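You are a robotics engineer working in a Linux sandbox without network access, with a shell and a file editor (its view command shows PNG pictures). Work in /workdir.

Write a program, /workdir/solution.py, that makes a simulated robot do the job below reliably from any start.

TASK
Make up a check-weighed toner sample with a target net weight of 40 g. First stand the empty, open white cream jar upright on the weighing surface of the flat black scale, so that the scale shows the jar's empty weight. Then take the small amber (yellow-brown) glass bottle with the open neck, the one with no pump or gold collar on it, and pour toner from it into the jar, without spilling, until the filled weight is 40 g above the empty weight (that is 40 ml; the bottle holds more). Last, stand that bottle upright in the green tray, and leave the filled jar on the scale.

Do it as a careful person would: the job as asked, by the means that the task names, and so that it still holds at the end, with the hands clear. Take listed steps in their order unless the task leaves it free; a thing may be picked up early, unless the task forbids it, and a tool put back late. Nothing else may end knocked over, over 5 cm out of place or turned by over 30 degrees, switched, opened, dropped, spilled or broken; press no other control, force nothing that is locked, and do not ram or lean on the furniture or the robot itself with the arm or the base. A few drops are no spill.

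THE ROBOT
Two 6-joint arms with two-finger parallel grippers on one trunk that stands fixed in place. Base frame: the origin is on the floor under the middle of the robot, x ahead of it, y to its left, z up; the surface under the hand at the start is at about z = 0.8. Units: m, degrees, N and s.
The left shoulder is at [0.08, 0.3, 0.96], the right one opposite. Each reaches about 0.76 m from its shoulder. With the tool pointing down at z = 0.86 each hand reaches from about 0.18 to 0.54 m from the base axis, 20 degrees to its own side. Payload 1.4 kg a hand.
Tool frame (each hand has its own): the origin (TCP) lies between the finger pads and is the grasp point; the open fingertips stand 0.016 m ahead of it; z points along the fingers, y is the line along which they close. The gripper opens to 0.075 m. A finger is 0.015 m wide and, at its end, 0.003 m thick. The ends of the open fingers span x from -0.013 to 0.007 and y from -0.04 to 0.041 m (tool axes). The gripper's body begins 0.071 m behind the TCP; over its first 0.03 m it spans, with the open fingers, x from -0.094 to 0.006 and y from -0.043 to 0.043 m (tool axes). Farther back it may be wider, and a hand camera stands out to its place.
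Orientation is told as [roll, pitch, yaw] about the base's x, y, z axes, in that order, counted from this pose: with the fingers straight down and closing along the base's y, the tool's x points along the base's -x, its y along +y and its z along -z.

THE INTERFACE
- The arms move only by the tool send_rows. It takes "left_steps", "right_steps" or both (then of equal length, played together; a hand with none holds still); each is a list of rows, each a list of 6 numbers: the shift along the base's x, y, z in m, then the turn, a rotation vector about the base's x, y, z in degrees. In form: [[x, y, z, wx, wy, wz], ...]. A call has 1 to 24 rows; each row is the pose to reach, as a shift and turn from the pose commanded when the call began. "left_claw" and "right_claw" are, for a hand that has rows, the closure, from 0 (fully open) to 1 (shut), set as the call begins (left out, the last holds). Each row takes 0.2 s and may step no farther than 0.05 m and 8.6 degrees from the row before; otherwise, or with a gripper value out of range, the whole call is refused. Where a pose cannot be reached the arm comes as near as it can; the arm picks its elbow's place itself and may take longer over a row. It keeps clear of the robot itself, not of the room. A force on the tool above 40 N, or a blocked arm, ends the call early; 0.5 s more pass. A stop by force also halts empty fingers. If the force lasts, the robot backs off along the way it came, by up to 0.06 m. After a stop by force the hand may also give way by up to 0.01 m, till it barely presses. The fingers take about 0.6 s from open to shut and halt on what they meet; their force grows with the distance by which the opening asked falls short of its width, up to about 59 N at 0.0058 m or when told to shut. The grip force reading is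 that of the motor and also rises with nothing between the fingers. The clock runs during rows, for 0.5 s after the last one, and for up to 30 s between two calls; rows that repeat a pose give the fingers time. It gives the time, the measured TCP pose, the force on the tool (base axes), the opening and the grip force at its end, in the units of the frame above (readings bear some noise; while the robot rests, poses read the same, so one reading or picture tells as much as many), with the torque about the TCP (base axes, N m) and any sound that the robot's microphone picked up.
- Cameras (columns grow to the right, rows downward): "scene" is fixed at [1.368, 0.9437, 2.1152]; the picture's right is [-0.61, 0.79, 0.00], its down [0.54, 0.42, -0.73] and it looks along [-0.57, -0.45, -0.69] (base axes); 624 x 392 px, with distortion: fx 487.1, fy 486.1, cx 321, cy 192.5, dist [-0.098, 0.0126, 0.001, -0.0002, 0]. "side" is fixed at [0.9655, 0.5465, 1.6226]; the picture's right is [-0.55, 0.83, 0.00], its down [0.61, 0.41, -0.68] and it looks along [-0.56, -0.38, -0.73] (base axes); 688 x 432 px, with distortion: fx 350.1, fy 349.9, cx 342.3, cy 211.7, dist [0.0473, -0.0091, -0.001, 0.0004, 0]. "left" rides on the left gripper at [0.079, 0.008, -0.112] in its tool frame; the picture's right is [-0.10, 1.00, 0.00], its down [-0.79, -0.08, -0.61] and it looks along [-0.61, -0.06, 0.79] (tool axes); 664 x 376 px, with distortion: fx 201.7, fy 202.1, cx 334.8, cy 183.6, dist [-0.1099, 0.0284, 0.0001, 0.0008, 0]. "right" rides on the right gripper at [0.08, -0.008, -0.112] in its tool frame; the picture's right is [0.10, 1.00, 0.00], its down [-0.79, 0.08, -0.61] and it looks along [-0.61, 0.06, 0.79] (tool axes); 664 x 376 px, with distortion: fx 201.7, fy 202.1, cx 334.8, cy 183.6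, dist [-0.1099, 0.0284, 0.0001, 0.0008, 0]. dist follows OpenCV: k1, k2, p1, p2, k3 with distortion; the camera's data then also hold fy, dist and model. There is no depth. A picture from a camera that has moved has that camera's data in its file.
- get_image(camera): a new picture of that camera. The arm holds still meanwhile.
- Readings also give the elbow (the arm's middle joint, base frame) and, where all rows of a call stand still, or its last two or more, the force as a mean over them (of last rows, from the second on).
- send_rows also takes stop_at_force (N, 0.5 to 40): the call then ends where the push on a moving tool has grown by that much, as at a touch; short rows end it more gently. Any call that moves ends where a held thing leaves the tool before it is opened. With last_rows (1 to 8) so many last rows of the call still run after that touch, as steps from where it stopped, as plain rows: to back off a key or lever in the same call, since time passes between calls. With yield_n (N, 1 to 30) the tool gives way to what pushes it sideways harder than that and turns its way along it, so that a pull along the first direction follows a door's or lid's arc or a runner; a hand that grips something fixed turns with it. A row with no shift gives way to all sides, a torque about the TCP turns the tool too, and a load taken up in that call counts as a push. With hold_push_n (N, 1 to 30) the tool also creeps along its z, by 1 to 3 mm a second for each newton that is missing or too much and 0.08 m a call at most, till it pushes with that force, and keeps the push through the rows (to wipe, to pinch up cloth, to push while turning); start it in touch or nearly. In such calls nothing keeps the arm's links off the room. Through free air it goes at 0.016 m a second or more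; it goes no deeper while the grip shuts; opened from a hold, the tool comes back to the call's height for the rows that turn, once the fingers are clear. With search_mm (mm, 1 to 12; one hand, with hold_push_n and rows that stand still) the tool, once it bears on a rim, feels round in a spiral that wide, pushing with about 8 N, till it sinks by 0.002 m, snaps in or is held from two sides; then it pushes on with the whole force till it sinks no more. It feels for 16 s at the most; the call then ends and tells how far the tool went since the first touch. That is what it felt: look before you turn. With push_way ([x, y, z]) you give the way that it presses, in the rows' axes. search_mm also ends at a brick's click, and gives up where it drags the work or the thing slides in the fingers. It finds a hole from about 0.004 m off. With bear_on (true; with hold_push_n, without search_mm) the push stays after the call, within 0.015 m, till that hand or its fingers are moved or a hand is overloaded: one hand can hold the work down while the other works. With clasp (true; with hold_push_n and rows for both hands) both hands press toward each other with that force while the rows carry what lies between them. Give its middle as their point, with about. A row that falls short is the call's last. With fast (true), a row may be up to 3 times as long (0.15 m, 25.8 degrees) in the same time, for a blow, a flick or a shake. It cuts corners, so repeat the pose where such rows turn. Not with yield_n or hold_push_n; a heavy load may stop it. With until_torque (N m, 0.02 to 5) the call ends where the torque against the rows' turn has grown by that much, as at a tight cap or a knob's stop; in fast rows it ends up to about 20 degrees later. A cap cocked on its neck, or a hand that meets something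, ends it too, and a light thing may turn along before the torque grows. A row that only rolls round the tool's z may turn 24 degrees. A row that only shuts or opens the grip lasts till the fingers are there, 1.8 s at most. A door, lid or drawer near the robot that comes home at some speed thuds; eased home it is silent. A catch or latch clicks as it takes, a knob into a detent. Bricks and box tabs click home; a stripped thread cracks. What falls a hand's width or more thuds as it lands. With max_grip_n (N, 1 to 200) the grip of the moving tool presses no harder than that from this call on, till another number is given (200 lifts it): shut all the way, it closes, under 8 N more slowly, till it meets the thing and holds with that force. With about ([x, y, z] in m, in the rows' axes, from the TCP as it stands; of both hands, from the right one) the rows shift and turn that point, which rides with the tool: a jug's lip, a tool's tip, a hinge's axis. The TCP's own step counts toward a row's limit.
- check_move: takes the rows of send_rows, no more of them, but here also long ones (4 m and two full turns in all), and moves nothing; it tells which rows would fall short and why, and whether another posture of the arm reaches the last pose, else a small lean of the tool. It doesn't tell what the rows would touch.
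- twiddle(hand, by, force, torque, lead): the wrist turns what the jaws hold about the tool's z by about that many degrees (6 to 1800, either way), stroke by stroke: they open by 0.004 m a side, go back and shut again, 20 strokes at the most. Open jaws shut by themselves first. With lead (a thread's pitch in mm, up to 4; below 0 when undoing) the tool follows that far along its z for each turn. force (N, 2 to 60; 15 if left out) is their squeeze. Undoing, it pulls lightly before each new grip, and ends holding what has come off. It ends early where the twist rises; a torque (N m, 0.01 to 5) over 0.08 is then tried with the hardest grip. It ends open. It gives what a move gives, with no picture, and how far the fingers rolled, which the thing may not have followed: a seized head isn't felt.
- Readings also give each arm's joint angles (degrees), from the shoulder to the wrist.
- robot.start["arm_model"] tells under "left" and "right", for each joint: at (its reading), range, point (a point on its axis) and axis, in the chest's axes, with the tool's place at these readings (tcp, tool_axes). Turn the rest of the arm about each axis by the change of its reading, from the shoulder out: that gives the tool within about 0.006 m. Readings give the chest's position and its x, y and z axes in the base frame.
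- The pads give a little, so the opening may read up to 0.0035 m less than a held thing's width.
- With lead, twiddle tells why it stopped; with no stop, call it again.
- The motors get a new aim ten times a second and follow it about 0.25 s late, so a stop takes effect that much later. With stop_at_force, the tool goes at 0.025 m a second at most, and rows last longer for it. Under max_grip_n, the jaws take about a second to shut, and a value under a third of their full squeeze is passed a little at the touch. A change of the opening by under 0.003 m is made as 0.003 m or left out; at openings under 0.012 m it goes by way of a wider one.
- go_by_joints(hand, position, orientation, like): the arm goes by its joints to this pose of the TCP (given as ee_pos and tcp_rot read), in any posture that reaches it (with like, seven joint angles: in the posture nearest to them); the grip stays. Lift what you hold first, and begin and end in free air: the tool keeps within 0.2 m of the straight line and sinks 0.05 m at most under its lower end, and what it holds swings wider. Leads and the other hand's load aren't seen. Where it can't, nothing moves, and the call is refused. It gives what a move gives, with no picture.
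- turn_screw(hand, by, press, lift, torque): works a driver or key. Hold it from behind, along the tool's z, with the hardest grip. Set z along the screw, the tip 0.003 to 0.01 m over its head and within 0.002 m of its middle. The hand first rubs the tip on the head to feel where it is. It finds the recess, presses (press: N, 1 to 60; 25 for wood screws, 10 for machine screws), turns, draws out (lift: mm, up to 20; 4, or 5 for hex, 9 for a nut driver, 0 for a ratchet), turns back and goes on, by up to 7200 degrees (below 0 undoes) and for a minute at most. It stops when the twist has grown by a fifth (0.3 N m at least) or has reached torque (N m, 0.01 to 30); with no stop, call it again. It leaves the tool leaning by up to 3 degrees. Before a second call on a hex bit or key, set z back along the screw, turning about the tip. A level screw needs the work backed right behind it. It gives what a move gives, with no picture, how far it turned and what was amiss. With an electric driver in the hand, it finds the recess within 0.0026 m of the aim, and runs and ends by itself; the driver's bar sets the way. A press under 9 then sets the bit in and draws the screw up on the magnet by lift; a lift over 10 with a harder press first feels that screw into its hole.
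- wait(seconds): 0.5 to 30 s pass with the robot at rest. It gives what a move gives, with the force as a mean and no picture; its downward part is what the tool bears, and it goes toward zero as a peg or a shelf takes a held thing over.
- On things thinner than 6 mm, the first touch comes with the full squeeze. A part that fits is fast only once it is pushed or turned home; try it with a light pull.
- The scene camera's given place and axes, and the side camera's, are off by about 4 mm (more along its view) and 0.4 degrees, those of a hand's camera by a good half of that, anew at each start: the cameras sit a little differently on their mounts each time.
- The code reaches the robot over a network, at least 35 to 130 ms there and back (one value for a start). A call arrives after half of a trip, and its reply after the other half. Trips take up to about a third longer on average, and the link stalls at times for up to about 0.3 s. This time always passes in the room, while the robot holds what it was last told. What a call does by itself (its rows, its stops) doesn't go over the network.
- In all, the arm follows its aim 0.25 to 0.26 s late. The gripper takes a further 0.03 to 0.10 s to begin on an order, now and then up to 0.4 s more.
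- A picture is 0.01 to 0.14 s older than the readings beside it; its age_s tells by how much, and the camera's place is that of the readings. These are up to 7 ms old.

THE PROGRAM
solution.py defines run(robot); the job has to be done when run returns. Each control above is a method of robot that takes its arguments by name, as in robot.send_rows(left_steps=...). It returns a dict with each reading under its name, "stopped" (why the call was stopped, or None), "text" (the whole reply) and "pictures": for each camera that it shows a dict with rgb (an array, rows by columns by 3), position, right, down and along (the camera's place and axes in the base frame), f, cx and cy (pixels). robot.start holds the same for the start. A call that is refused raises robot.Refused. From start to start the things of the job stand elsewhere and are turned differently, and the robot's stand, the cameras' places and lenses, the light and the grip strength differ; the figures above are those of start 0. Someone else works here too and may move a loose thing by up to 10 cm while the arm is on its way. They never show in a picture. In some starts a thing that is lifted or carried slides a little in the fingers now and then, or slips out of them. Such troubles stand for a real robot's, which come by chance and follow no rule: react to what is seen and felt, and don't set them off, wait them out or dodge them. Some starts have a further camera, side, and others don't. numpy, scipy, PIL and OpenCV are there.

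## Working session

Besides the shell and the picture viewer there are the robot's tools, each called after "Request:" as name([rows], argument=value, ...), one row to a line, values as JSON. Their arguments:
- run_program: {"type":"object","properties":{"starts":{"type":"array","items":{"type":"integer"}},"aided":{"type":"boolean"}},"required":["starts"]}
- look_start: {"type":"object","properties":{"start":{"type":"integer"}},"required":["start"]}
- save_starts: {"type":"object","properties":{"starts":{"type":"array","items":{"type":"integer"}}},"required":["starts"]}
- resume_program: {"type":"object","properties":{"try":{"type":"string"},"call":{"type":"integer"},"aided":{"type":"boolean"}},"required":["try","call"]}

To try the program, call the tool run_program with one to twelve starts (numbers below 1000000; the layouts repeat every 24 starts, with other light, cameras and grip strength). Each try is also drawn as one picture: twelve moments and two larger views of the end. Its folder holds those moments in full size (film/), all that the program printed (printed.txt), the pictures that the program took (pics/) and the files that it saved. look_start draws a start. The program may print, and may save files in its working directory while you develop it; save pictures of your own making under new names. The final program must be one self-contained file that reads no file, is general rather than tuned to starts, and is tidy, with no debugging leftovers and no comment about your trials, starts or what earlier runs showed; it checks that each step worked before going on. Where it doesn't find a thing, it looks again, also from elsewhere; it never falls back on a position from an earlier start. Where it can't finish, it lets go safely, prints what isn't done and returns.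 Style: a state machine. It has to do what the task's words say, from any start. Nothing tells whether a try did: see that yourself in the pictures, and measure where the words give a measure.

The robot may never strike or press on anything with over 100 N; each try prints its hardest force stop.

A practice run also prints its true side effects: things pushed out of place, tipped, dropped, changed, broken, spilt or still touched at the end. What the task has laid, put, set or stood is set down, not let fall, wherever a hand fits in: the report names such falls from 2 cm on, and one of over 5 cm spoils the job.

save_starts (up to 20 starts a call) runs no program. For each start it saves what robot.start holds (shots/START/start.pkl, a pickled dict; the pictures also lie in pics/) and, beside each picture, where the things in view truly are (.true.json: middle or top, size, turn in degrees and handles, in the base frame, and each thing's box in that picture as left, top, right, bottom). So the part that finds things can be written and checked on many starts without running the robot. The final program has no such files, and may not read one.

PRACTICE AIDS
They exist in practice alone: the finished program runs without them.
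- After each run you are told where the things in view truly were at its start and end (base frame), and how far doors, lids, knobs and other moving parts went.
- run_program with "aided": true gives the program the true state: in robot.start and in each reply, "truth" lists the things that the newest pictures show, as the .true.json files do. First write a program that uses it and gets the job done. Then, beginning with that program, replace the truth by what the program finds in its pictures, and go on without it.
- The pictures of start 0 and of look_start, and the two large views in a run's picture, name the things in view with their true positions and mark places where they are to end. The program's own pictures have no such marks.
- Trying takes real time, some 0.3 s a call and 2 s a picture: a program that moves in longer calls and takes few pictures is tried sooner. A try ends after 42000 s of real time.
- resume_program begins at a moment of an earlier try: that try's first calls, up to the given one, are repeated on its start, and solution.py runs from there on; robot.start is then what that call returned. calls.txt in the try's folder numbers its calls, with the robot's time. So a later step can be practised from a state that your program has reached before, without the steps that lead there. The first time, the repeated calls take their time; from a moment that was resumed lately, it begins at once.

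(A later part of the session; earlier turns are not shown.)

```bash
cd /workdir; cat > dev/base.py <<'E'
import math, time, pickle
import numpy as np, cv2
from scipy.spatial.transform import Rotation as Rot
np.set_printoptions(precision=4,suppress=True,linewidth=200)
R_DOWN=np.diag([-1.,1.,-1.])
def rx(d): return Rot.from_euler('x',d,degrees=True).as_matrix()
def ry(d): return Rot.from_euler('y',d,degrees=True).as_matrix()
def rz(d): return Rot.from_euler('z',d,degrees=True).as_matrix()
def from_rpy(r): return Rot.from_euler('xyz',r,degrees=True).as_matrix()@R_DOWN
def to_rpy(R): return Rot.from_matrix(R@R_DOWN).as_euler('xyz',degrees=True)
def rotvec(R): return Rot.from_matrix(R).as_rotvec(degrees=True)
def from_rotvec(v): return Rot.from_rotvec(v,degrees=True).as_matrix()
def tool(yaw,lean,spin=0):
    """fingers lean from straight down toward the heading yaw"""
    return rz(yaw)@ry(-lean)@R_DOWN@rz(spin)
LO=np.array([-148,-88,2,-88,2,-118.]);HI=np.array([173,118,175,88,178,118.])
def ik(hand,p,R):
    s=-1 if hand=='left' else 1
    p=np.asarray(p,float)
    W=p-R@np.array([0.044,0,0.1663])-np.array([0.06,-0.3*s,0.96])
    yaw=np.arctan2(W[...,1],W[...,0]);c,n=np.cos(yaw),np.sin(yaw)
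    r0=c[...,None]*R[...,0,:]+n[...,None]*R[...,1,:]
    r1=-n[...,None]*R[...,0,:]+c[...,None]*R[...,1,:]
    a=np.arcsin(np.clip(-r1[...,2],-1,1));b=np.arctan2(r1[...,0],r1[...,1])
    th=np.arctan2(r0[...,2],R[...,2,2]); th=np.where(th<-np.pi/2,th+2*np.pi,th)
    r=np.hypot(W[...,0],W[...,1])-0.02-0.074*np.sin(th);z=W[...,2]-0.074*np.cos(th)
    L1,L2,dl=0.264,0.2522,np.radians(13.76)
    d=np.hypot(r,z)
    e=np.arccos(np.clip((d*d-L1*L1-L2*L2)/(2*L1*L2),-1,1))
    q2=np.arctan2(r,z)-np.arctan2(L2*np.sin(e),L1+L2*np.cos(e));q3=e+dl
    q=np.degrees(np.stack([s*yaw,q2,q3,th-q2-q3,np.pi/2+s*a,s*b],-1))
    return q,L1+L2-d
def project(cam,P):
    P=np.asarray(P,float)-cam['position']
    z=P@cam['along'];x=P@cam['right']/z;y=P@cam['down']/z
    k1,k2,p1,p2,k3=cam['dist'];r2=x*x+y*y;g=1+r2*(k1+r2*(k2+r2*k3))
    return np.stack([cam['cx']+cam['f']*(x*g+2*p1*x*y+p2*(r2+2*x*x)),cam['cy']+cam['fy']*(y*g+p1*(r2+2*y*y)+2*p2*x*y)],-1)
class Bot:
    def __init__(s,robot):
        s.r=robot;s.last=robot.start;s.log=[];s.n=0
        s.cmd={h:s.pose(h) for h in('left','right')}
    def pose(s,h): return np.array(s.last[h+'_ee_pos']),from_rpy(s.last[h+'_tcp_rot'])
    def show(s,h,tag=''):
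        p,R=s.pose(h);L=s.last
        print(f"{tag} t={L['t']} {h} p={p} dp={(p-s.cmd[h][0])*1000} dR={rotvec(R@s.cmd[h][1].T).round(1)} q={L[h+'_joint angles']} F={L[h+'_force']} gap={L[h+'_finger_gap']} g={L[h+'_gripper_force']} stop={L['stopped']}")
    def move(s,h,p,R,step=0.03,astep=6,claw=None,hold=0,**kw):
        p=np.asarray(p,float)
        p0,R0=s.cmd[h];w=rotvec(R@R0.T)
        n=max(1,int(np.ceil(max(np.linalg.norm(p-p0)/step,np.linalg.norm(w)/astep))))
        P=[(p0+(p-p0)*k/n,from_rotvec(w*k/n)@R0) for k in range(1,n+1)]+[(p,R)]*hold
        s.path(h,P,claw,**kw)
    def path(s,h,P,claw=None,**kw):
        for i in range(0,len(P),24):
            p0,R0=s.cmd[h]
            rows=[list(map(float,np.r_[p-p0,rotvec(R@R0.T)])) for p,R in P[i:i+24]]
            a={h+'_steps':rows}
            if claw is not None:a[h+'_claw']=claw
            s.last=s.r.send_rows(**a,**kw);s.cmd[h]=P[i:i+24][-1]
            if s.last['stopped']:
                print('STOP',s.last['text']);s.cmd[h]=s.pose(h);break
    def joints(s,h,p,R):
        s.last=s.r.go_by_joints(hand=h,position=list(map(float,p)),orientation=list(map(float,to_rpy(R))));s.cmd[h]=(np.array(p,float),R)
    def snap(s,c,tag=''):
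        r=s.r.get_image(camera=c);pic=r['pictures'][c]
        s.log.append(dict(tag=tag,cam=c,pic=pic,read={k:v for k,v in s.last.items() if k not in('pictures','truth')},truth=r.get('truth')))
        s.reply=r
        return pic
    def save(s): pickle.dump(s.log,open('log.pkl','wb'))
def truth(robot):
    T=robot.start['truth']
    out={}
    for t in T:
        if t['name']=='cream jar' and (('jar' not in out) or t['centre'][1]>out['jar'][1]): out['jar']=np.array(t['centre'])
        if t['name']=='perfume bottle' and t['foot_top_z'][0]<0.802: out['bottle']=np.array(t['centre'])
        if t['name']=='check scale pan': out['pan']=np.array(t['top']);out['panyaw']=t['yaw']
        if t['name']=='green pass tray': out['tray']=np.array(t['top']);out['trayyaw']=t['yaw']
    return out
E
cat > dev/e1.py <<'E'
def run(robot):
    print(type(robot.start['truth']), str(robot.start['truth'])[:600])
    b=Bot(robot);T=truth(robot);print(T)
    t0=time.time()
    b.move('right',b.cmd['right'][0]+[0,0,0.1],tool(0,0));b.show('right')
    print(list(b.last), list(b.last.get('pictures',{})), b.last['text'], time.time()-t0)
    b.move('left',b.cmd['left'][0]+[0,0,0.1],tool(0,0));b.show('left')
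    t0=time.time();b.snap('scene');print(list(b.reply),b.reply['text'],time.time()-t0)
    J=T['jar']
    b.joints('right',[J[0]+0.03,J[1],0.93],tool(20,0));b.show('right');b.snap('right','jar');b.snap('side')
    b.move('right',[J[0],J[1],0.90],tool(20,0));b.show('right');b.snap('right','jar')
    b.move('right',[J[0],J[1],0.885],tool(20,30));b.show('right');b.snap('right','jar')
    b.move('right',[J[0],J[1],0.95],tool(20,30));b.show('right');b.snap('right','jar')
    P=T['pan']
    b.joints('right',[P[0]-0.05,P[1]-0.1,0.93],tool(45,0));b.show('right');b.snap('right','scale')
    B=T['bottle']
    b.joints('left',[B[0],B[1]+0.02,0.97],tool(0,50));b.show('left');b.snap('left','bottle');b.snap('right','other');b.snap('side');b.snap('scene')
    b.joints('right',[0.33,0.05,0.99],tool(70,45));b.show('right');b.snap('right','other')
    b.move('left',[B[0]-0.04,B[1],0.90],tool(0,50));b.show('left');b.snap('left','bottle');b.snap('right','other');b.snap('side')
    print(robot.check_move(left_steps=[[0.5,0,0,0,0,0]]))
    b.save()
E
cat dev/base.py dev/e1.py > solution.py
python3 - <<'E'
import sys;sys.path.insert(0,'dev')
from base import *
for s in (0,12,21):
    st=pickle.load(open(f'shots/{s}/start.pkl','rb'))
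    for h in('left','right'):
        print(ik(h,st[h+'_ee_pos'],from_rpy(st[h+'_tcp_rot'])),st[h+'_joint angles'])
print(ik('left',[0.326,0.388,0.9],tool(0,50)),ik('right',[0.33,0.05,0.99],tool(70,45)))
E
```

```text
(array([ 0.2882, 26.5219, 93.4291, 60.0462, 90.5   , -0.3118]), np.float64(0.11973944816379806)) [0.3, 26.6, 0.0, 93.4, 60.1, 90.5, -0.3]
(array([-0.3049, 26.8849, 93.457 , 60.6566, 90.4036, -0.2048]), np.float64(0.11981979264624382)) [-0.3, 26.8, 0.0, 93.5, 60.6, 90.4, -0.2]
(array([ 0.2525, 26.6397, 93.1166, 59.7441, 89.8978, -0.2475]), np.float64(0.1188398007002372)) [0.2, 26.6, 0.0, 93.1, 59.7, 89.9, -0.3]
(array([-53.5266,  26.2493,  94.3603,  59.0901,  90.099 , -53.3266]), np.float64(0.12243741798600988)) [-53.5, 26.3, 0.0, 94.4, 59.1, 90.1, -53.3]
(array([-0.3659, 26.6755, 93.431 , 59.9917, 90.3006, -0.3659]), np.float64(0.11974472156693211)) [-0.4, 26.7, 0.0, 93.4, 60.0, 90.3, -0.4]
(array([-60.1337,  25.1267,  96.6056,  58.181 ,  90.0499, -60.0337]), np.float64(0.12904993704633588)) [-60.1, 25.1, 0.0, 96.6, 58.2, 90.1, -60.0]
(array([-27.8025, -25.4552, 154.2797,   4.6647,  69.0654, -18.7235]), np.float64(0.3414976976895864)) (array([ 48.1829,   8.6282, 101.5234,  26.9756,  74.7642, -15.8051]), np.float64(0.14404736619341552))
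```

Request:
run_program(starts=[0], aided=true)

```text
start 0: the program crashed; ended at 8 s after 13 calls; force stops 0; side effects: none; picture: runs/003_start0/film.png
truly, at the start (base frame, m): cream jar middle [0.33, -0.179, 0.828], turned -165.0 degrees; check scale pan top [0.43, 0.145, 0.818], turned -95.0 degrees; perfume bottle middle [0.366, 0.388, 0.844], turned 100.0 degrees; green pass tray top [0.731, 0.15, 0.804], turned 70.0 degrees; check scale middle [0.412, 0.146, 0.809], turned -95.0 degrees; perfume bottle middle [0.559, -0.31, 0.848], turned 67.0 degrees; perfume bottle middle [0.547, -0.429, 0.848], turned 47.0 degrees; check scale tare button middle [0.321, 0.1, 0.819], slid to -0.0 (shut 0.0, open 0.002); bottle tray middle [0.593, -0.373, 0.817], turned -95.0 degrees; bottle collar middle [0.578, -0.166, 0.892], turned -125.0 degrees; crimped bottle middle [0.578, -0.166, 0.851], turned -125.0 degrees; perfume bottle middle [0.639, -0.317, 0.848], turned 172.0 degrees; perfume bottle middle [0.627, -0.437, 0.848], turned 110.0 degrees; jar lid middle [0.523, -0.577, 0.851], turned 55.0 degrees; collar tray middle [0.619, -0.104, 0.817], turned -95.0 degrees; cream jar middle [0.523, -0.577, 0.828], turned 55.0 degrees
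truly, at the end (base frame, m): cream jar middle [0.33, -0.179, 0.828], turned -165.0 degrees; check scale pan top [0.43, 0.145, 0.818], turned -95.0 degrees; perfume bottle middle [0.366, 0.388, 0.844], turned 100.0 degrees; green pass tray top [0.731, 0.15, 0.804], turned 70.0 degrees; check scale middle [0.412, 0.146, 0.809], turned -95.0 degrees; bottle collar middle [0.578, -0.166, 0.892], turned -125.0 degrees; check scale tare button middle [0.321, 0.1, 0.819], slid to -0.0 (shut 0.0, open 0.002); crimped bottle middle [0.578, -0.166, 0.851], turned -125.0 degrees; perfume bottle middle [0.559, -0.31, 0.848], turned 67.0 degrees; bottle collar middle [0.59, -0.036, 0.892], turned -177.0 degrees; crimped bottle middle [0.59, -0.036, 0.851], turned -177.0 degrees; collar tray middle [0.619, -0.104, 0.817], turned -95.0 degrees; bottle collar middle [0.654, -0.108, 0.892], turned -19.0 degrees; crimped bottle middle [0.654, -0.108, 0.851], turned -19.0 degrees; perfume bottle middle [0.547, -0.429, 0.848], turned 47.0 degrees; perfume bottle middle [0.639, -0.317, 0.848], turned 172.0 degrees
truly, parts that move: check scale tare button slides from 0 (shut) to 2 (open) mm: -0 at the start, -0 to -0 on the way, -0 at the end
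.01]
left_finger_gap: 0.075
left_gripper_force: 0.1
left_joint angles: [0.3, 26.6, 0.0, 93.4, 60.0, 90.5, -0.3]
left_elbow: [0.1982, 0.2989, 1.1961]
right_ee_pos: [0.3922, -0.3029, 0.9771]
right_tcp_rot: [-0.3, 1.1, -0.2]
right_force: [-2.9, 0.0, -3.8]
right_moment: [-0.02, -0.07, -0.01]
right_finger_gap: 0.075
right_gripper_force: 0.0
right_joint angles: [-0.3, 24.4, 0.0, 75.8, 80.9, 90.3, -0.1]
right_elbow: [0.1891, -0.301, 1.2001]
right joints allow a turn about the tool's z of: [120.0, -120.0]
chest position: [0.0, -0.0001, 0.96]
chest axes: [[1.0, 0.0, 0.0], [0.0, 1.0, 0.0], [0.0, 0.0, 1.0]] 2.3839402198791504
 t=2.8 left p=[0.3956 0.2999 0.9808] dp=[-0.5 -0.1 -4.8] dR=[ 0.3  0.7 -0.3] q=[0.2, 24.9, 0.0, 74.0, 81.8, 90.3, -0.2] F=[-1.8, 0.0, -2.3] gap=0.075 g=0.1 stop=None
['stopped', 'text', 'taken', 'truth', 'pictures'] taken 0.723137378692627
 t=3.8 right p=[ 0.3619 -0.1787  0.9281] dp=[ 1.9  0.3 -1.9] dR=[-0.1  0.3 -0. ] q=[21.7, 22.5, 0.0, 89.5, 68.3, 90.0, 1.7] F=[7.0, 2.4, 1.9] gap=0.075 g=0.1 stop=None
 t=4.9 right p=[ 0.3319 -0.181   0.8989] dp=[ 1.9 -2.  -1.1] dR=[-0.   0.3  0.1] q=[23.1, 17.7, 0.0, 102.8, 59.8, 89.9, 3.1] F=[6.9, 2.8, 1.5] gap=0.075 g=0.0 stop=None
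 t=6.5 right p=[ 0.3308 -0.1788  0.8855] dp=[0.8 0.2 0.5] dR=[ 0.3  0.3 -0. ] q=[24.6, -7.2, 0.0, 135.8, 21.7, 91.9, 4.1] F=[4.1, 0.8, 1.4] gap=0.075 g=0.1 stop=None
 t=7.7 right p=[ 0.3283 -0.1794  0.9454] dp=[-1.7 -0.4 -4.6] dR=[0.1 0.6 0. ] q=[24.7, -11.9, 0.0, 125.3, 37.2, 92.1, 4.2] F=[1.2, -1.7, -2.2] gap=0.075 g=0.0 stop=None
Traceback (most recent call last):
  File "solution.py", line 92, in run
    b.joints('right',[P[0]-0.05,P[1]-0.1,0.93],tool(45,0));b.show('right');b.snap('right','scale')
    ~~~~~~~~^^^^^^^^^^^^^^^^^^^^^^^^^^^^^^^^^^^^^^^^^^^^^^
  File "solution.py", line 62, in joints
    s.last=s.r.go_by_joints(hand=h,position=list(map(float,p)),orientation=list(map(float,to_rpy(R))));s.cmd[h]=(np.array(p,float),R)
           ~~~~~~~~~~~~~~~~^^^^^^^^^^^^^^^^^^^^^^^^^^^^^^^^^^^^^^^^^^^^^^^^^^^^^^^^^^^^^^^^^^^^^^^^^^^
Refused: it found no way there; nothing moved
```

```bash
cd /workdir; ls -R runs/003_start0 | head -70; cat runs/003_start0/calls.txt; head -c 2500 runs/003_start0/printed.txt
```

```text
runs/003_start0:
calls.txt
film
film.png
pics
printed.txt
solution.py

runs/003_start0/film:
00_0s.png
01_0s.png
02_0s.png
03_3s.png
04_3s.png
05_3s.png
06_3s.png
07_3s.png
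08_3s.png
09_8s.png
10_8s.png
11_8s.png

runs/003_start0/pics:
000_left.json
000_left.png
000_right.json
000_right.png
000_scene.json
000_scene.png
000_side.json
000_side.png
003_scene.json
003_scene.png
005_right.json
005_right.png
006_side.json
006_side.png
008_right.json
008_right.png
010_right.json
010_right.png
012_right.json
012_right.png
1 1.4 s send_rows
2 2.8 s send_rows
3 2.8 s get_image
4 3.8 s go_by_joints
5 3.9 s get_image
6 3.9 s get_image
7 4.9 s send_rows
8 4.9 s get_image
9 6.5 s send_rows
10 6.5 s get_image
11 7.7 s send_rows
12 7.7 s get_image
<class 'list'> [{'name': 'cream jar', 'centre': [0.33, -0.179, 0.828], 'size': [0.068, 0.068, 0.056], 'yaw': -165.0, 'tilt': 0, 'foot_top_z': [0.8, 0.856]}, {'name': 'check scale pan', 'top': [0.43, 0.145, 0.818], 'size': [0.146, 0.14], 'yaw': -95.0}, {'name': 'perfume bottle', 'centre': [0.366, 0.388, 0.844], 'size': [0.044, 0.044, 0.088], 'yaw': 100.0, 'tilt': 0, 'foot_top_z': [0.8, 0.888]}, {'name': 'green pass tray', 'top': [0.731, 0.15, 0.804], 'size': [0.224, 0.164], 'yaw': 70.0}, {'name': 'check scale', 'centre': [0.412, 0.146, 0.809], 'size': [0.17, 0.22, 0.018], 'yaw': -95.0, 'tilt': 0, 'foot_top_z'
{'jar': array([ 0.33 , -0.179,  0.828]), 'pan': array([0.43 , 0.145, 0.818]), 'panyaw': -95.0, 'bottle': array([0.366, 0.388, 0.844]), 'tray': array([0.731, 0.15 , 0.804]), 'trayyaw': 70.0}
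 t=1.4 right p=[ 0.3922 -0.3029  0.9771] dp=[-0.7  0.2 -6.9] dR=[-0.3  1.1 -0.2] q=[-0.3, 24.4, 0.0, 75.8, 80.9, 90.3, -0.1] F=[-2.9, 0.0, -3.8] gap=0.075 g=0.0 stop=None
['stopped', 'text', 't', 'left_ee_pos', 'left_tcp_rot', 'left_force', 'left_moment', 'left_finger_gap', 'left_gripper_force', 'left_joint angles', 'left_elbow', 'right_ee_pos', 'right_tcp_rot', 'right_force', 'right_moment', 'right_finger_gap', 'right_gripper_force', 'right_joint angles', 'right_elbow', "right joints allow a turn about the tool's z of", 'chest position', 'chest axes', 'truth', 'pictures'] [] t: 1.4
left_ee_pos: [0.3961, 0.2999, 0.8856]
left_tcp_rot: [0.5, 0.0, -0.6]
left_force: [0.5, 1.2, 0.5]
left_moment: [0.04, -0.02, -0.01]
left_finger_gap: 0.075
left_gripper_force: 0.1
left_joint angles: [0.3, 26.6, 0.0, 93.4, 60.0, 90.5, -0.3]
left_elbow: [0.1982, 0.2989, 1.1961]
right_ee_pos: [0.3922, -0.3029, 0.9771]
right_tcp_rot: [-0.3, 1.1, -0.2]
right_force: [-2.9, 0.0, -3.8]
right_moment: [-0.02, -0.07, -0.01]
right_finger_gap: 0.075
right_gripper_force: 0.0
right_joint angles: [-0.3, 24.4, 0.0, 75.8, 80.9, 90.3, -0.1]
right_elbow: [0.1891, -0.301, 1.2001]
right joints allow a turn about the tool's z of: [120.0, -120.0]
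chest position: [0.0, -0.0001, 0.96]
chest axes: [[1.0, 0.0, 0.0], [0.0, 1.0, 0.0], [0.0, 0.0, 1.0]] 2.3839402198791504
 t=2.8 left p=[0.3956 0.2999 0.9808] dp=[-0.5 -0.1 -4.8] dR=[ 0.3  0.7 -0.3] q=[0.2, 24.9, 0.0, 74.0, 81.8, 90.3, -0.2] F=[-1.8, 0.0, -2.3] gap=0.075 g=0.1 stop=None
['stopped', 'text', 'taken', 'truth', 'pictures'] taken 0.723137378692627
 t=3.8 right p=[ 0.3619 -0.1787  0.9281] dp=[ 1.9  0.3 -1.9] dR=[-0.1  0.3 -0. ] q=[21.7, 22.5, 0.0, 89.5, 68.3, 90
```

View /workdir/runs/003_start0/film.png

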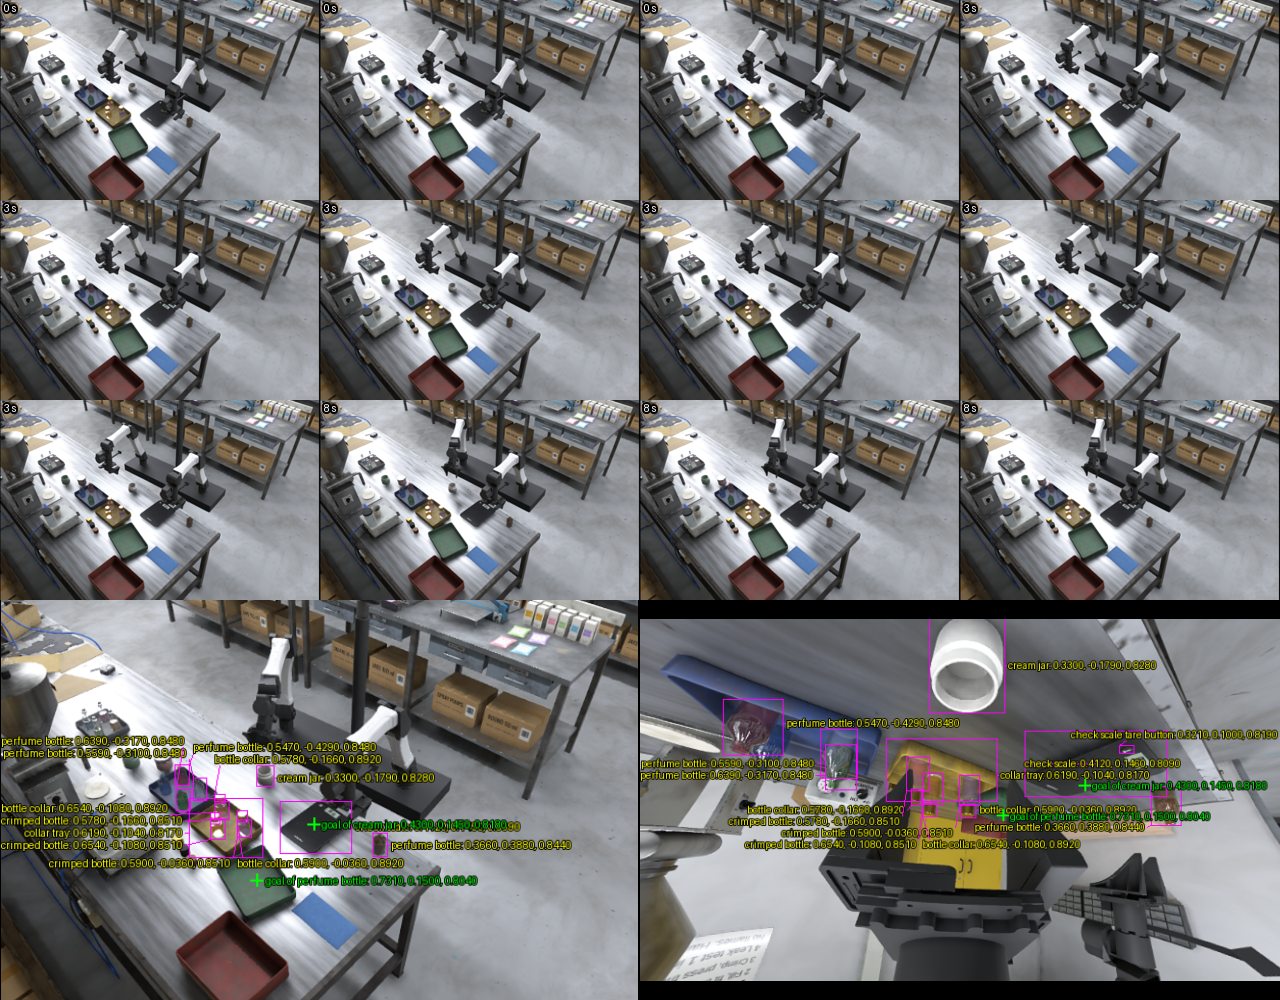

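```bash
cd /workdir; cat > dev/e1.py <<'E'
def run(robot):
    b=Bot(robot);T=truth(robot)
    b.move('right',b.cmd['right'][0]+[0,0,0.08],tool(0,0))
    b.move('left',b.cmd['left'][0]+[0,0,0.08],tool(0,0))
    J=T['jar'];P=T['pan'];B=T['bottle']
    def go(h,p,R,tag,cams):
        print(tag,ik(h,p,R))
        b.move(h,p,R);b.show(h,tag)
        for c in cams:b.snap(c,tag)
    go('right',[J[0],J[1],0.92],tool(20,0),'jar',['right'])
    go('right',[J[0],J[1],0.885],tool(20,0),'jar',['right'])
    go('right',[J[0],J[1],0.95],tool(20,0),'jar',[])
    go('left',[0.45,0.35,1.0],tool(0,50),'lft',['left'])
    go('right',[P[0]-0.03,P[1]-0.08,0.93],tool(45,15),'scale',['right'])
    go('right',[P[0]-0.04,P[1]-0.06,0.88],tool(45,10),'scale',['right'])
    go('right',[0.36,0.05,1.0],tool(60,40),'other',['right'])
    go('left',[0.45,0.22,0.95],tool(0,20),'other',['right','left'])
    go('right',[0.40,0.05,1.1],tool(90,55),'other',['right'])
    go('right',[0.45,-0.05,1.0],tool(45,20),'other',['left'])
    go('left',[0.45,0.15,1.0],tool(-90,40),'other',['left','right'])
    go('left',[0.45,0.15,1.0],tool(-45,60),'other',['left','right'])
    go('left',[B[0]+0.03,B[1],0.98],tool(15,20),'bottle',['left'])
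    go('left',[B[0]+0.0,B[1],0.92],tool(15,20),'bottle',['left'])
    go('left',[B[0]+0.0,B[1],0.92],tool(15,40),'bottle',['left'])
    print(robot.check_move(left_steps=[[0.5,0,0,0,0,0]]))
    b.save()
E
cat dev/base.py dev/e1.py > solution.py
```

```text
(no output)
```

Request:
run_program(starts=[0], aided=true)

```text
start 0: the program ran to its end; ended at 32 s after 35 calls; force stops 0; side effects: none; picture: runs/004_start0/film.png
truly, at the start (base frame, m): cream jar middle [0.33, -0.179, 0.828], turned -165.0 degrees; check scale pan top [0.43, 0.145, 0.818], turned -95.0 degrees; perfume bottle middle [0.366, 0.388, 0.844], turned 100.0 degrees; green pass tray top [0.731, 0.15, 0.804], turned 70.0 degrees; check scale middle [0.412, 0.146, 0.809], turned -95.0 degrees; perfume bottle middle [0.559, -0.31, 0.848], turned 67.0 degrees; perfume bottle middle [0.547, -0.429, 0.848], turned 47.0 degrees; check scale tare button middle [0.321, 0.1, 0.819], slid to -0.0 (shut 0.0, open 0.002); bottle tray middle [0.593, -0.373, 0.817], turned -95.0 degrees; bottle collar middle [0.578, -0.166, 0.892], turned -125.0 degrees; crimped bottle middle [0.578, -0.166, 0.851], turned -125.0 degrees; perfume bottle middle [0.639, -0.317, 0.848], turned 172.0 degrees; perfume bottle middle [0.627, -0.437, 0.848], turned 110.0 degrees; jar lid middle [0.523, -0.577, 0.851], turned 55.0 degrees; collar tray middle [0.619, -0.104, 0.817], turned -95.0 degrees; cream jar middle [0.523, -0.577, 0.828], turned 55.0 degrees
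truly, at the end (base frame, m): cream jar middle [0.33, -0.179, 0.828], turned -165.0 degrees; check scale pan top [0.43, 0.145, 0.818], turned -95.0 degrees; perfume bottle middle [0.366, 0.388, 0.844], turned 100.0 degrees; green pass tray top [0.731, 0.15, 0.804], turned 70.0 degrees; bottle collar middle [0.59, -0.036, 0.892], turned -177.0 degrees; bottle collar middle [0.578, -0.166, 0.892], turned -125.0 degrees; crimped bottle middle [0.59, -0.036, 0.851], turned -177.0 degrees; bottle collar middle [0.654, -0.108, 0.892], turned -19.0 degrees; crimped bottle middle [0.578, -0.166, 0.851], turned -125.0 degrees; check scale tare button middle [0.321, 0.1, 0.819], slid to -0.0 (shut 0.0, open 0.002); check scale middle [0.412, 0.146, 0.809], turned -95.0 degrees; collar tray middle [0.619, -0.104, 0.817], turned -95.0 degrees; crimped bottle middle [0.654, -0.108, 0.851], turned -19.0 degrees; perfume bottle middle [0.559, -0.31, 0.848], turned 67.0 degrees; wiping cloth middle [0.703, 0.41, 0.801], its own corners [[0.758, 0.505, 0.801], [0.757, 0.505, 0.803], [0.735, 0.309, 0.803], [0.737, 0.307, 0.801]], 54% lying open; perfume bottle middle [0.639, -0.317, 0.848], turned 172.0 degrees
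truly, parts that move: check scale tare button slides from 0 (shut) to 2 (open) mm: -0 at the start, -0 to -0 on the way, -0 at the end
sture reaches the last pose from here)', 'truth': [{'name': 'cream jar', 'centre': [0.33, -0.179, 0.828], 'size': [0.068, 0.068, 0.056], 'yaw': -165.0, 'tilt': 0, 'foot_top_z': [0.8, 0.856]}, {'name': 'check scale pan', 'top': [0.43, 0.145, 0.818], 'size': [0.146, 0.14], 'yaw': -95.0}, {'name': 'perfume bottle', 'centre': [0.366, 0.388, 0.844], 'size': [0.044, 0.044, 0.088], 'yaw': 100.0, 'tilt': 0, 'foot_top_z': [0.8, 0.888]}, {'name': 'green pass tray', 'top': [0.731, 0.15, 0.804], 'size': [0.224, 0.164], 'yaw': 70.0}, {'name': 'bottle collar', 'centre': [0.59, -0.036, 0.892], 'size': [0.031, 0.031, 0.023], 'yaw': -177.0, 'tilt': 0, 'foot_top_z': [0.881, 0.904]}, {'name': 'bottle collar', 'centre': [0.578, -0.166, 0.892], 'size': [0.031, 0.031, 0.023], 'yaw': -125.0, 'tilt': 0, 'foot_top_z': [0.881, 0.904]}, {'name': 'crimped bottle', 'centre': [0.59, -0.036, 0.851], 'size': [0.044, 0.044, 0.094], 'yaw': -177.0, 'tilt': 0, 'foot_top_z': [0.804, 0.898]}, {'name': 'bottle collar', 'centre': [0.654, -0.108, 0.892], 'size': [0.031, 0.031, 0.023], 'yaw': -19.0, 'tilt': 0, 'foot_top_z': [0.881, 0.904]}, {'name': 'crimped bottle', 'centre': [0.578, -0.166, 0.851], 'size': [0.044, 0.044, 0.094], 'yaw': -125.0, 'tilt': 0, 'foot_top_z': [0.804, 0.898]}, {'name': 'check scale tare button', 'centre': [0.321, 0.1, 0.819], 'handles': [[0.321, 0.1, 0.821]], 'moves': 'slides', 'axis': [0.0, 0.0, -1.0], 'now': -0.0, 'shut_open': [0.0, 0.002]}, {'name': 'check scale', 'centre': [0.412, 0.146, 0.809], 'size': [0.17, 0.22, 0.018], 'yaw': -95.0, 'tilt': 0, 'foot_top_z': [0.8, 0.818]}, {'name': 'collar tray', 'centre': [0.619, -0.104, 0.817], 'size': [0.22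, 0.17, 0.035], 'yaw': -95.0, 'tilt': 0, 'foot_top_z': [0.8, 0.835]}, {'name': 'crimped bottle', 'centre': [0.654, -0.108, 0.851], 'size': [0.044, 0.044, 0.094], 'yaw': -19.0, 'tilt': 0, 'foot_top_z': [0.804, 0.898]}, {'name': 'perfume bottle', 'centre': [0.559, -0.31, 0.848], 'size': [0.044, 0.044, 0.088], 'yaw': 67.0, 'tilt': 0, 'foot_top_z': [0.804, 0.892]}, {'name': 'wiping cloth', 'centre': [0.703, 0.41, 0.801], 'corners': [[0.638, 0.315, 0.801], [0.737, 0.307, 0.801], [0.758, 0.505, 0.801], [0.659, 0.514, 0.801]], 'top_z': 0.803, 'own_corners': [[0.758, 0.505, 0.801], [0.757, 0.505, 0.803], [0.735, 0.309, 0.803], [0.737, 0.307, 0.801]], 'lies_open': 0.54}, {'name': 'perfume bottle', 'centre': [0.639, -0.317, 0.848], 'size': [0.044, 0.044, 0.088], 'yaw': 172.0, 'tilt': 0, 'foot_top_z': [0.804, 0.892]}], 'pictures': {}}
```

```bash
cd /workdir; cut -c1-420 runs/004_start0/printed.txt | grep -v '^[a-z]* (array' | cut -c1-330; ls runs/004_start0; cat > dev/sheet.py <<'E'
import sys,glob,cv2,numpy as np,os
# sheet.py out cols files...
out=sys.argv[1];cols=int(sys.argv[2]);ims=[]
for f in sys.argv[3:]:
    im=cv2.imread(f);cv2.putText(im,os.path.basename(f)[:-4],(5,18),0,0.6,(0,255,255),2);ims.append(im)
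h=max(i.shape[0] for i in ims); w=max(i.shape[1] for i in ims)
ims=[np.pad(i,((0,h-i.shape[0]),(0,w-i.shape[1]),(0,0))) for i in ims]
while len(ims)%cols: ims.append(ims[0]*0)
cv2.imwrite(out,np.vstack([np.hstack(ims[i:i+cols]) for i in range(0,len(ims),cols)]))
E
python3 dev/sheet.py view/a.png 3 $(ls runs/004_start0/pics/*.png | grep -v 000_ | head -15)
```

```text
jar t=4.0 right p=[ 0.3316 -0.1793  0.9213] dp=[ 1.6 -0.3  1.3] dR=[ 0.1  0.4 -0.1] q=[23.3, 16.6, 0.0, 99.0, 64.7, 89.8, 3.4] F=[1.1, -0.3, 0.9] gap=0.075 g=0.1 stop=None
jar t=5.0 right p=[ 0.3317 -0.179   0.8893] dp=[1.7 0.  4.3] dR=[ 0.4 -0.2 -0.1] q=[23.3, 18.0, 0.0, 104.6, 57.1, 89.8, 3.4] F=[-0.9, 0.2, 1.5] gap=0.075 g=0.1 stop=None
jar t=6.2 right p=[ 0.3283 -0.1803  0.945 ] dp=[-1.7 -1.3 -5. ] dR=[-0.1  0.9 -0.1] q=[23.4, 15.6, 0.0, 95.0, 70.3, 89.8, 3.5] F=[-1.5, -0.5, -4.7] gap=0.075 g=0.1 stop=None
lft t=8.5 left p=[0.4505 0.3496 0.9979] dp=[ 0.5 -0.4 -2.1] dR=[-0.1  0.8  0.1] q=[-9.6, -6.1, 0.0, 117.6, 19.8, 82.8, -6.1] F=[5.7, 0.2, 2.4] gap=0.075 g=0.1 stop=None
scale t=10.9 right p=[0.4001 0.0649 0.9357] dp=[ 0.1 -0.1  5.7] dR=[ 0.8 -0.1 -0.4] q=[46.8, 53.5, 0.0, 36.1, 74.8, 90.1, 2.2] F=[-8.9, -8.6, -3.0] gap=0.075 g=0.1 stop=None
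scale t=11.9 right p=[0.3907 0.0863 0.8868] dp=[0.7 1.3 6.8] dR=[ 0.7 -0.6 -0.1] q=[49.3, 68.0, 0.0, 19.2, 82.0, 90.7, 4.3] F=[-3.1, -4.1, 0.9] gap=0.075 g=0.0 stop=None
other t=13.8 right p=[0.3591 0.051  0.9964] dp=[-0.9  1.  -3.6] dR=[-0.6  0.5 -0.1] q=[47.6, 16.1, 0.0, 88.3, 37.1, 82.2, -9.5] F=[5.1, 6.2, 2.4] gap=0.075 g=0.0 stop=None
other t=15.5 left p=[0.4476 0.2198 0.9502] dp=[-2.4 -0.2  0.2] dR=[-0.3 -0.4 -0.1] q=[12.1, 18.2, 0.0, 90.1, 51.7, 93.9, 11.3] F=[-1.6, 2.2, -1.7] gap=0.075 g=0.1 stop=None
other t=17.3 right p=[0.3986 0.0497 1.1008] dp=[-1.4 -0.3  0.8] dR=[-0.2 -0.3 -0.2] q=[35.3, 24.7, 0.0, 58.2, 57.4, 48.5, -39.0] F=[-5.9, -3.4, -4.3] gap=0.075 g=0.0 stop=None
other t=19.9 right p=[ 0.4485 -0.0475  1.0036] dp=[-1.5  2.5  3.6] dR=[ 0.5 -0.6  0.5] q=[32.6, 36.9, 0.0, 50.0, 72.7, 85.6, -12.1] F=[-10.6, -6.8, -6.1] gap=0.075 g=0.0 stop=None
other t=23.7 left p=[0.4495 0.1508 1.0005] dp=[-0.5  0.8  0.5] dR=[ 0.3 -0.4  0.4] q=[11.2, 25.2, 0.0, 71.6, 73.4, 51.3, -75.1] F=[-3.8, 0.4, -3.1] gap=0.075 g=0.1 stop=None
other t=26.2 left p=[0.4517 0.1507 0.9984] dp=[ 1.7  0.7 -1.6] dR=[-0.   0.6 -0.2] q=[11.6, -2.6, 0.0, 120.2, 7.7, 61.3, -18.3] F=[4.4, 0.1, 0.9] gap=0.075 g=0.1 stop=None
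bottle t=29.4 left p=[0.3951 0.386  0.9799] dp=[-0.9 -2.  -0.1] dR=[-0.4 -0.1 -0.5] q=[-14.6, 7.1, 0.0, 96.9, 55.9, 89.6, -0.1] F=[-8.1, -1.4, -4.4] gap=0.075 g=0.1 stop=None
bottle t=30.6 left p=[0.3666 0.387  0.9191] dp=[ 0.6 -1.  -0.9] dR=[-0.3  0.3  0.1] q=[-16.0, 3.4, 0.0, 114.9, 42.1, 89.5, -0.8] F=[4.7, 0.1, 1.8] gap=0.075 g=0.0 stop=None
bottle t=32.0 left p=[0.367  0.3874 0.919 ] dp=[ 1.  -0.6 -1. ] dR=[-0.   0.3 -0. ] q=[-16.1, -12.6, 0.0, 136.2, 16.7, 89.3, -0.9] F=[4.4, 1.2, 0.3] gap=0.075 g=0.0 stop=None
{'stopped': None, 'text': 'left hand would fall short: row 1 (row 1: the arm is stretched; short by 0.186 m and 0.0 degrees; no clear posture reaches the last pose from here)', 'left hand would fall short': 'row 1 (row 1: the arm is stretched; short by 0.186 m and 0.0 degrees; no clear posture reaches the last pose from here)', 
calls.txt
film
film.png
log.pkl
pics
printed.txt
solution.py
```

View /workdir/view/a.png

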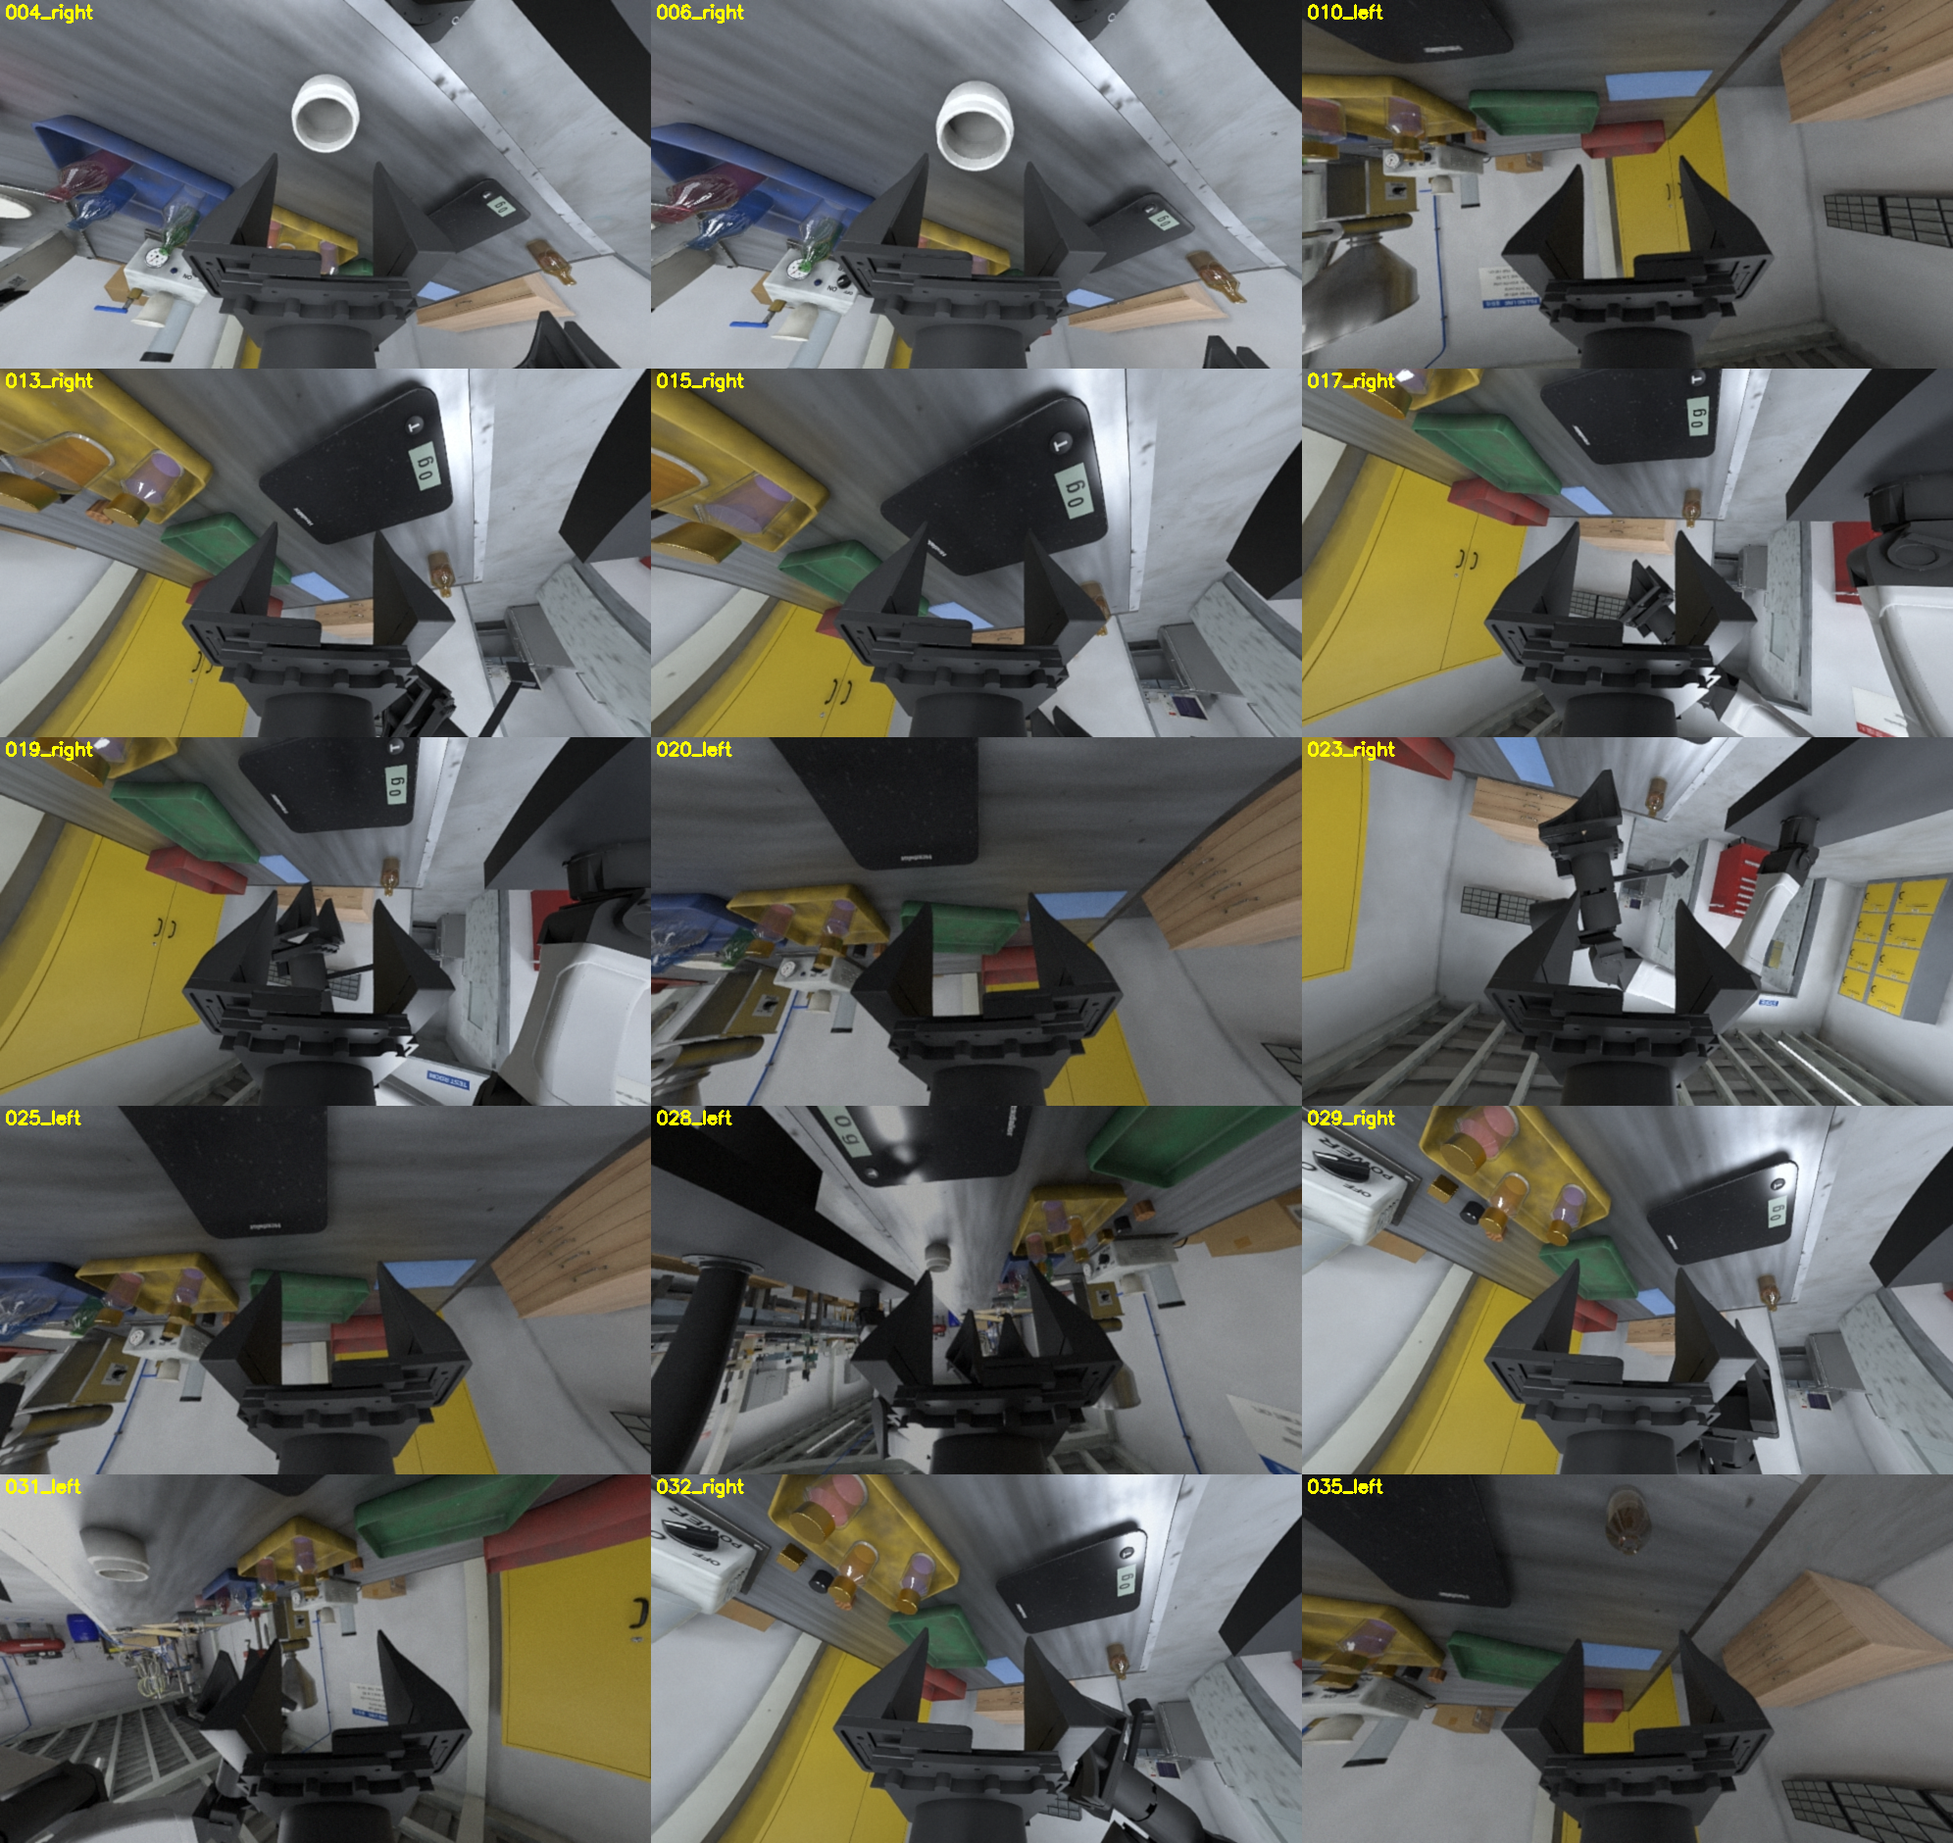

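```bash
cd /workdir; cat > dev/v1.py <<'E'
import sys;sys.path.insert(0,'dev')
from base import *
L=pickle.load(open('runs/004_start0/log.pkl','rb'))
for i,l in enumerate(L):print(i,l['tag'],l['cam'],end='; ')
def plane(cam,o,u,v,ur,vr,res):
    U,V=np.meshgrid(np.arange(*ur,res),np.arange(*vr,res))
    px=project(cam,o+U[...,None]*u+V[...,None]*v).astype(np.float32)
    return cv2.remap(cam['rgb'],px[...,0],px[...,1],cv2.INTER_CUBIC)[:,:,::-1].copy()
def grid(im,ur,vr,res,st=0.02):
    im=np.clip((im/255.)**0.55*255,0,255).astype(np.uint8)
    for a in np.arange(np.ceil(ur[0]/st)*st,ur[1],st):
        x=int(round((a-ur[0])/res));cv2.line(im,(x,0),(x,im.shape[0]),(0,0,255) if abs(a)<1e-6 else (0,200,200),1);cv2.putText(im,str(int(round(a*1000))),(x+1,12),0,0.35,(0,0,255))
    for a in np.arange(np.ceil(vr[0]/st)*st,vr[1],st):
        x=int(round((a-vr[0])/res));cv2.line(im,(0,x),(im.shape[1],x),(0,0,255) if abs(a)<1e-6 else (0,200,200),1);cv2.putText(im,str(int(round(a*1000))),(0,x-1),0,0.35,(0,0,255))
    return im
l=L[8];p=np.array(l['read']['left_ee_pos']);R=from_rpy(l['read']['left_tcp_rot'])
a=grid(plane(l['pic'],p,R[:,0],R[:,2],(-.16,.14),(-.27,.05),.0005),(-.16,.14),(-.27,.05),.0005)
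l=L[4];y=np.radians(-95)
b=grid(plane(l['pic'],np.array([.412,.146,.818]),np.array([np.cos(y),np.sin(y),0]),np.array([np.sin(y),-np.cos(y),0]),(-.14,.14),(-.16,.16),.0005),(-.14,.14),(-.16,.16),.0005)
l=L[1];c=cv2.resize(l['pic']['rgb'][70:190,275:385,::-1],None,fx=5.33,fy=5.3333,interpolation=cv2.INTER_CUBIC)
l=L[-1];d=cv2.resize(l['pic']['rgb'][0:160,260:410,::-1],None,fx=4,fy=4,interpolation=cv2.INTER_CUBIC)
l=L[-2];e=cv2.resize(l['pic']['rgb'][20:180,260:410,::-1],None,fx=4,fy=4,interpolation=cv2.INTER_CUBIC)
# own fingers in the tool's y-z plane at x=0
l=L[2];cam=l['pic'];p=np.array(l['read']['left_ee_pos']);R=from_rpy(l['read']['left_tcp_rot'])
f=grid(plane(cam,p,R[:,1],R[:,2],(-.1,.1),(-.12,.04),.0004),(-.1,.1),(-.12,.04),.0004,.01)
def hs(ims):
    h=max(i.shape[0] for i in ims);return np.hstack([np.pad(i,((0,h-i.shape[0]),(0,0),(0,0))) for i in ims])
r1=hs([a,b,c]);r2=hs([d,e,f]);w=max(r1.shape[1],r2.shape[1])
cv2.imwrite('view/a.png',np.vstack([np.pad(r,((0,0),(0,w-r.shape[1]),(0,0))) for r in(r1,r2)]))
E
python3 dev/v1.py
```

```text
0 jar right; 1 jar right; 2 lft left; 3 scale right; 4 scale right; 5 other right; 6 other right; 7 other left; 8 other right; 9 other left; 10 other left; 11 other right; 12 other left; 13 other right; 14 bottle left; 15 bottle left; 16 bottle left; 
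```

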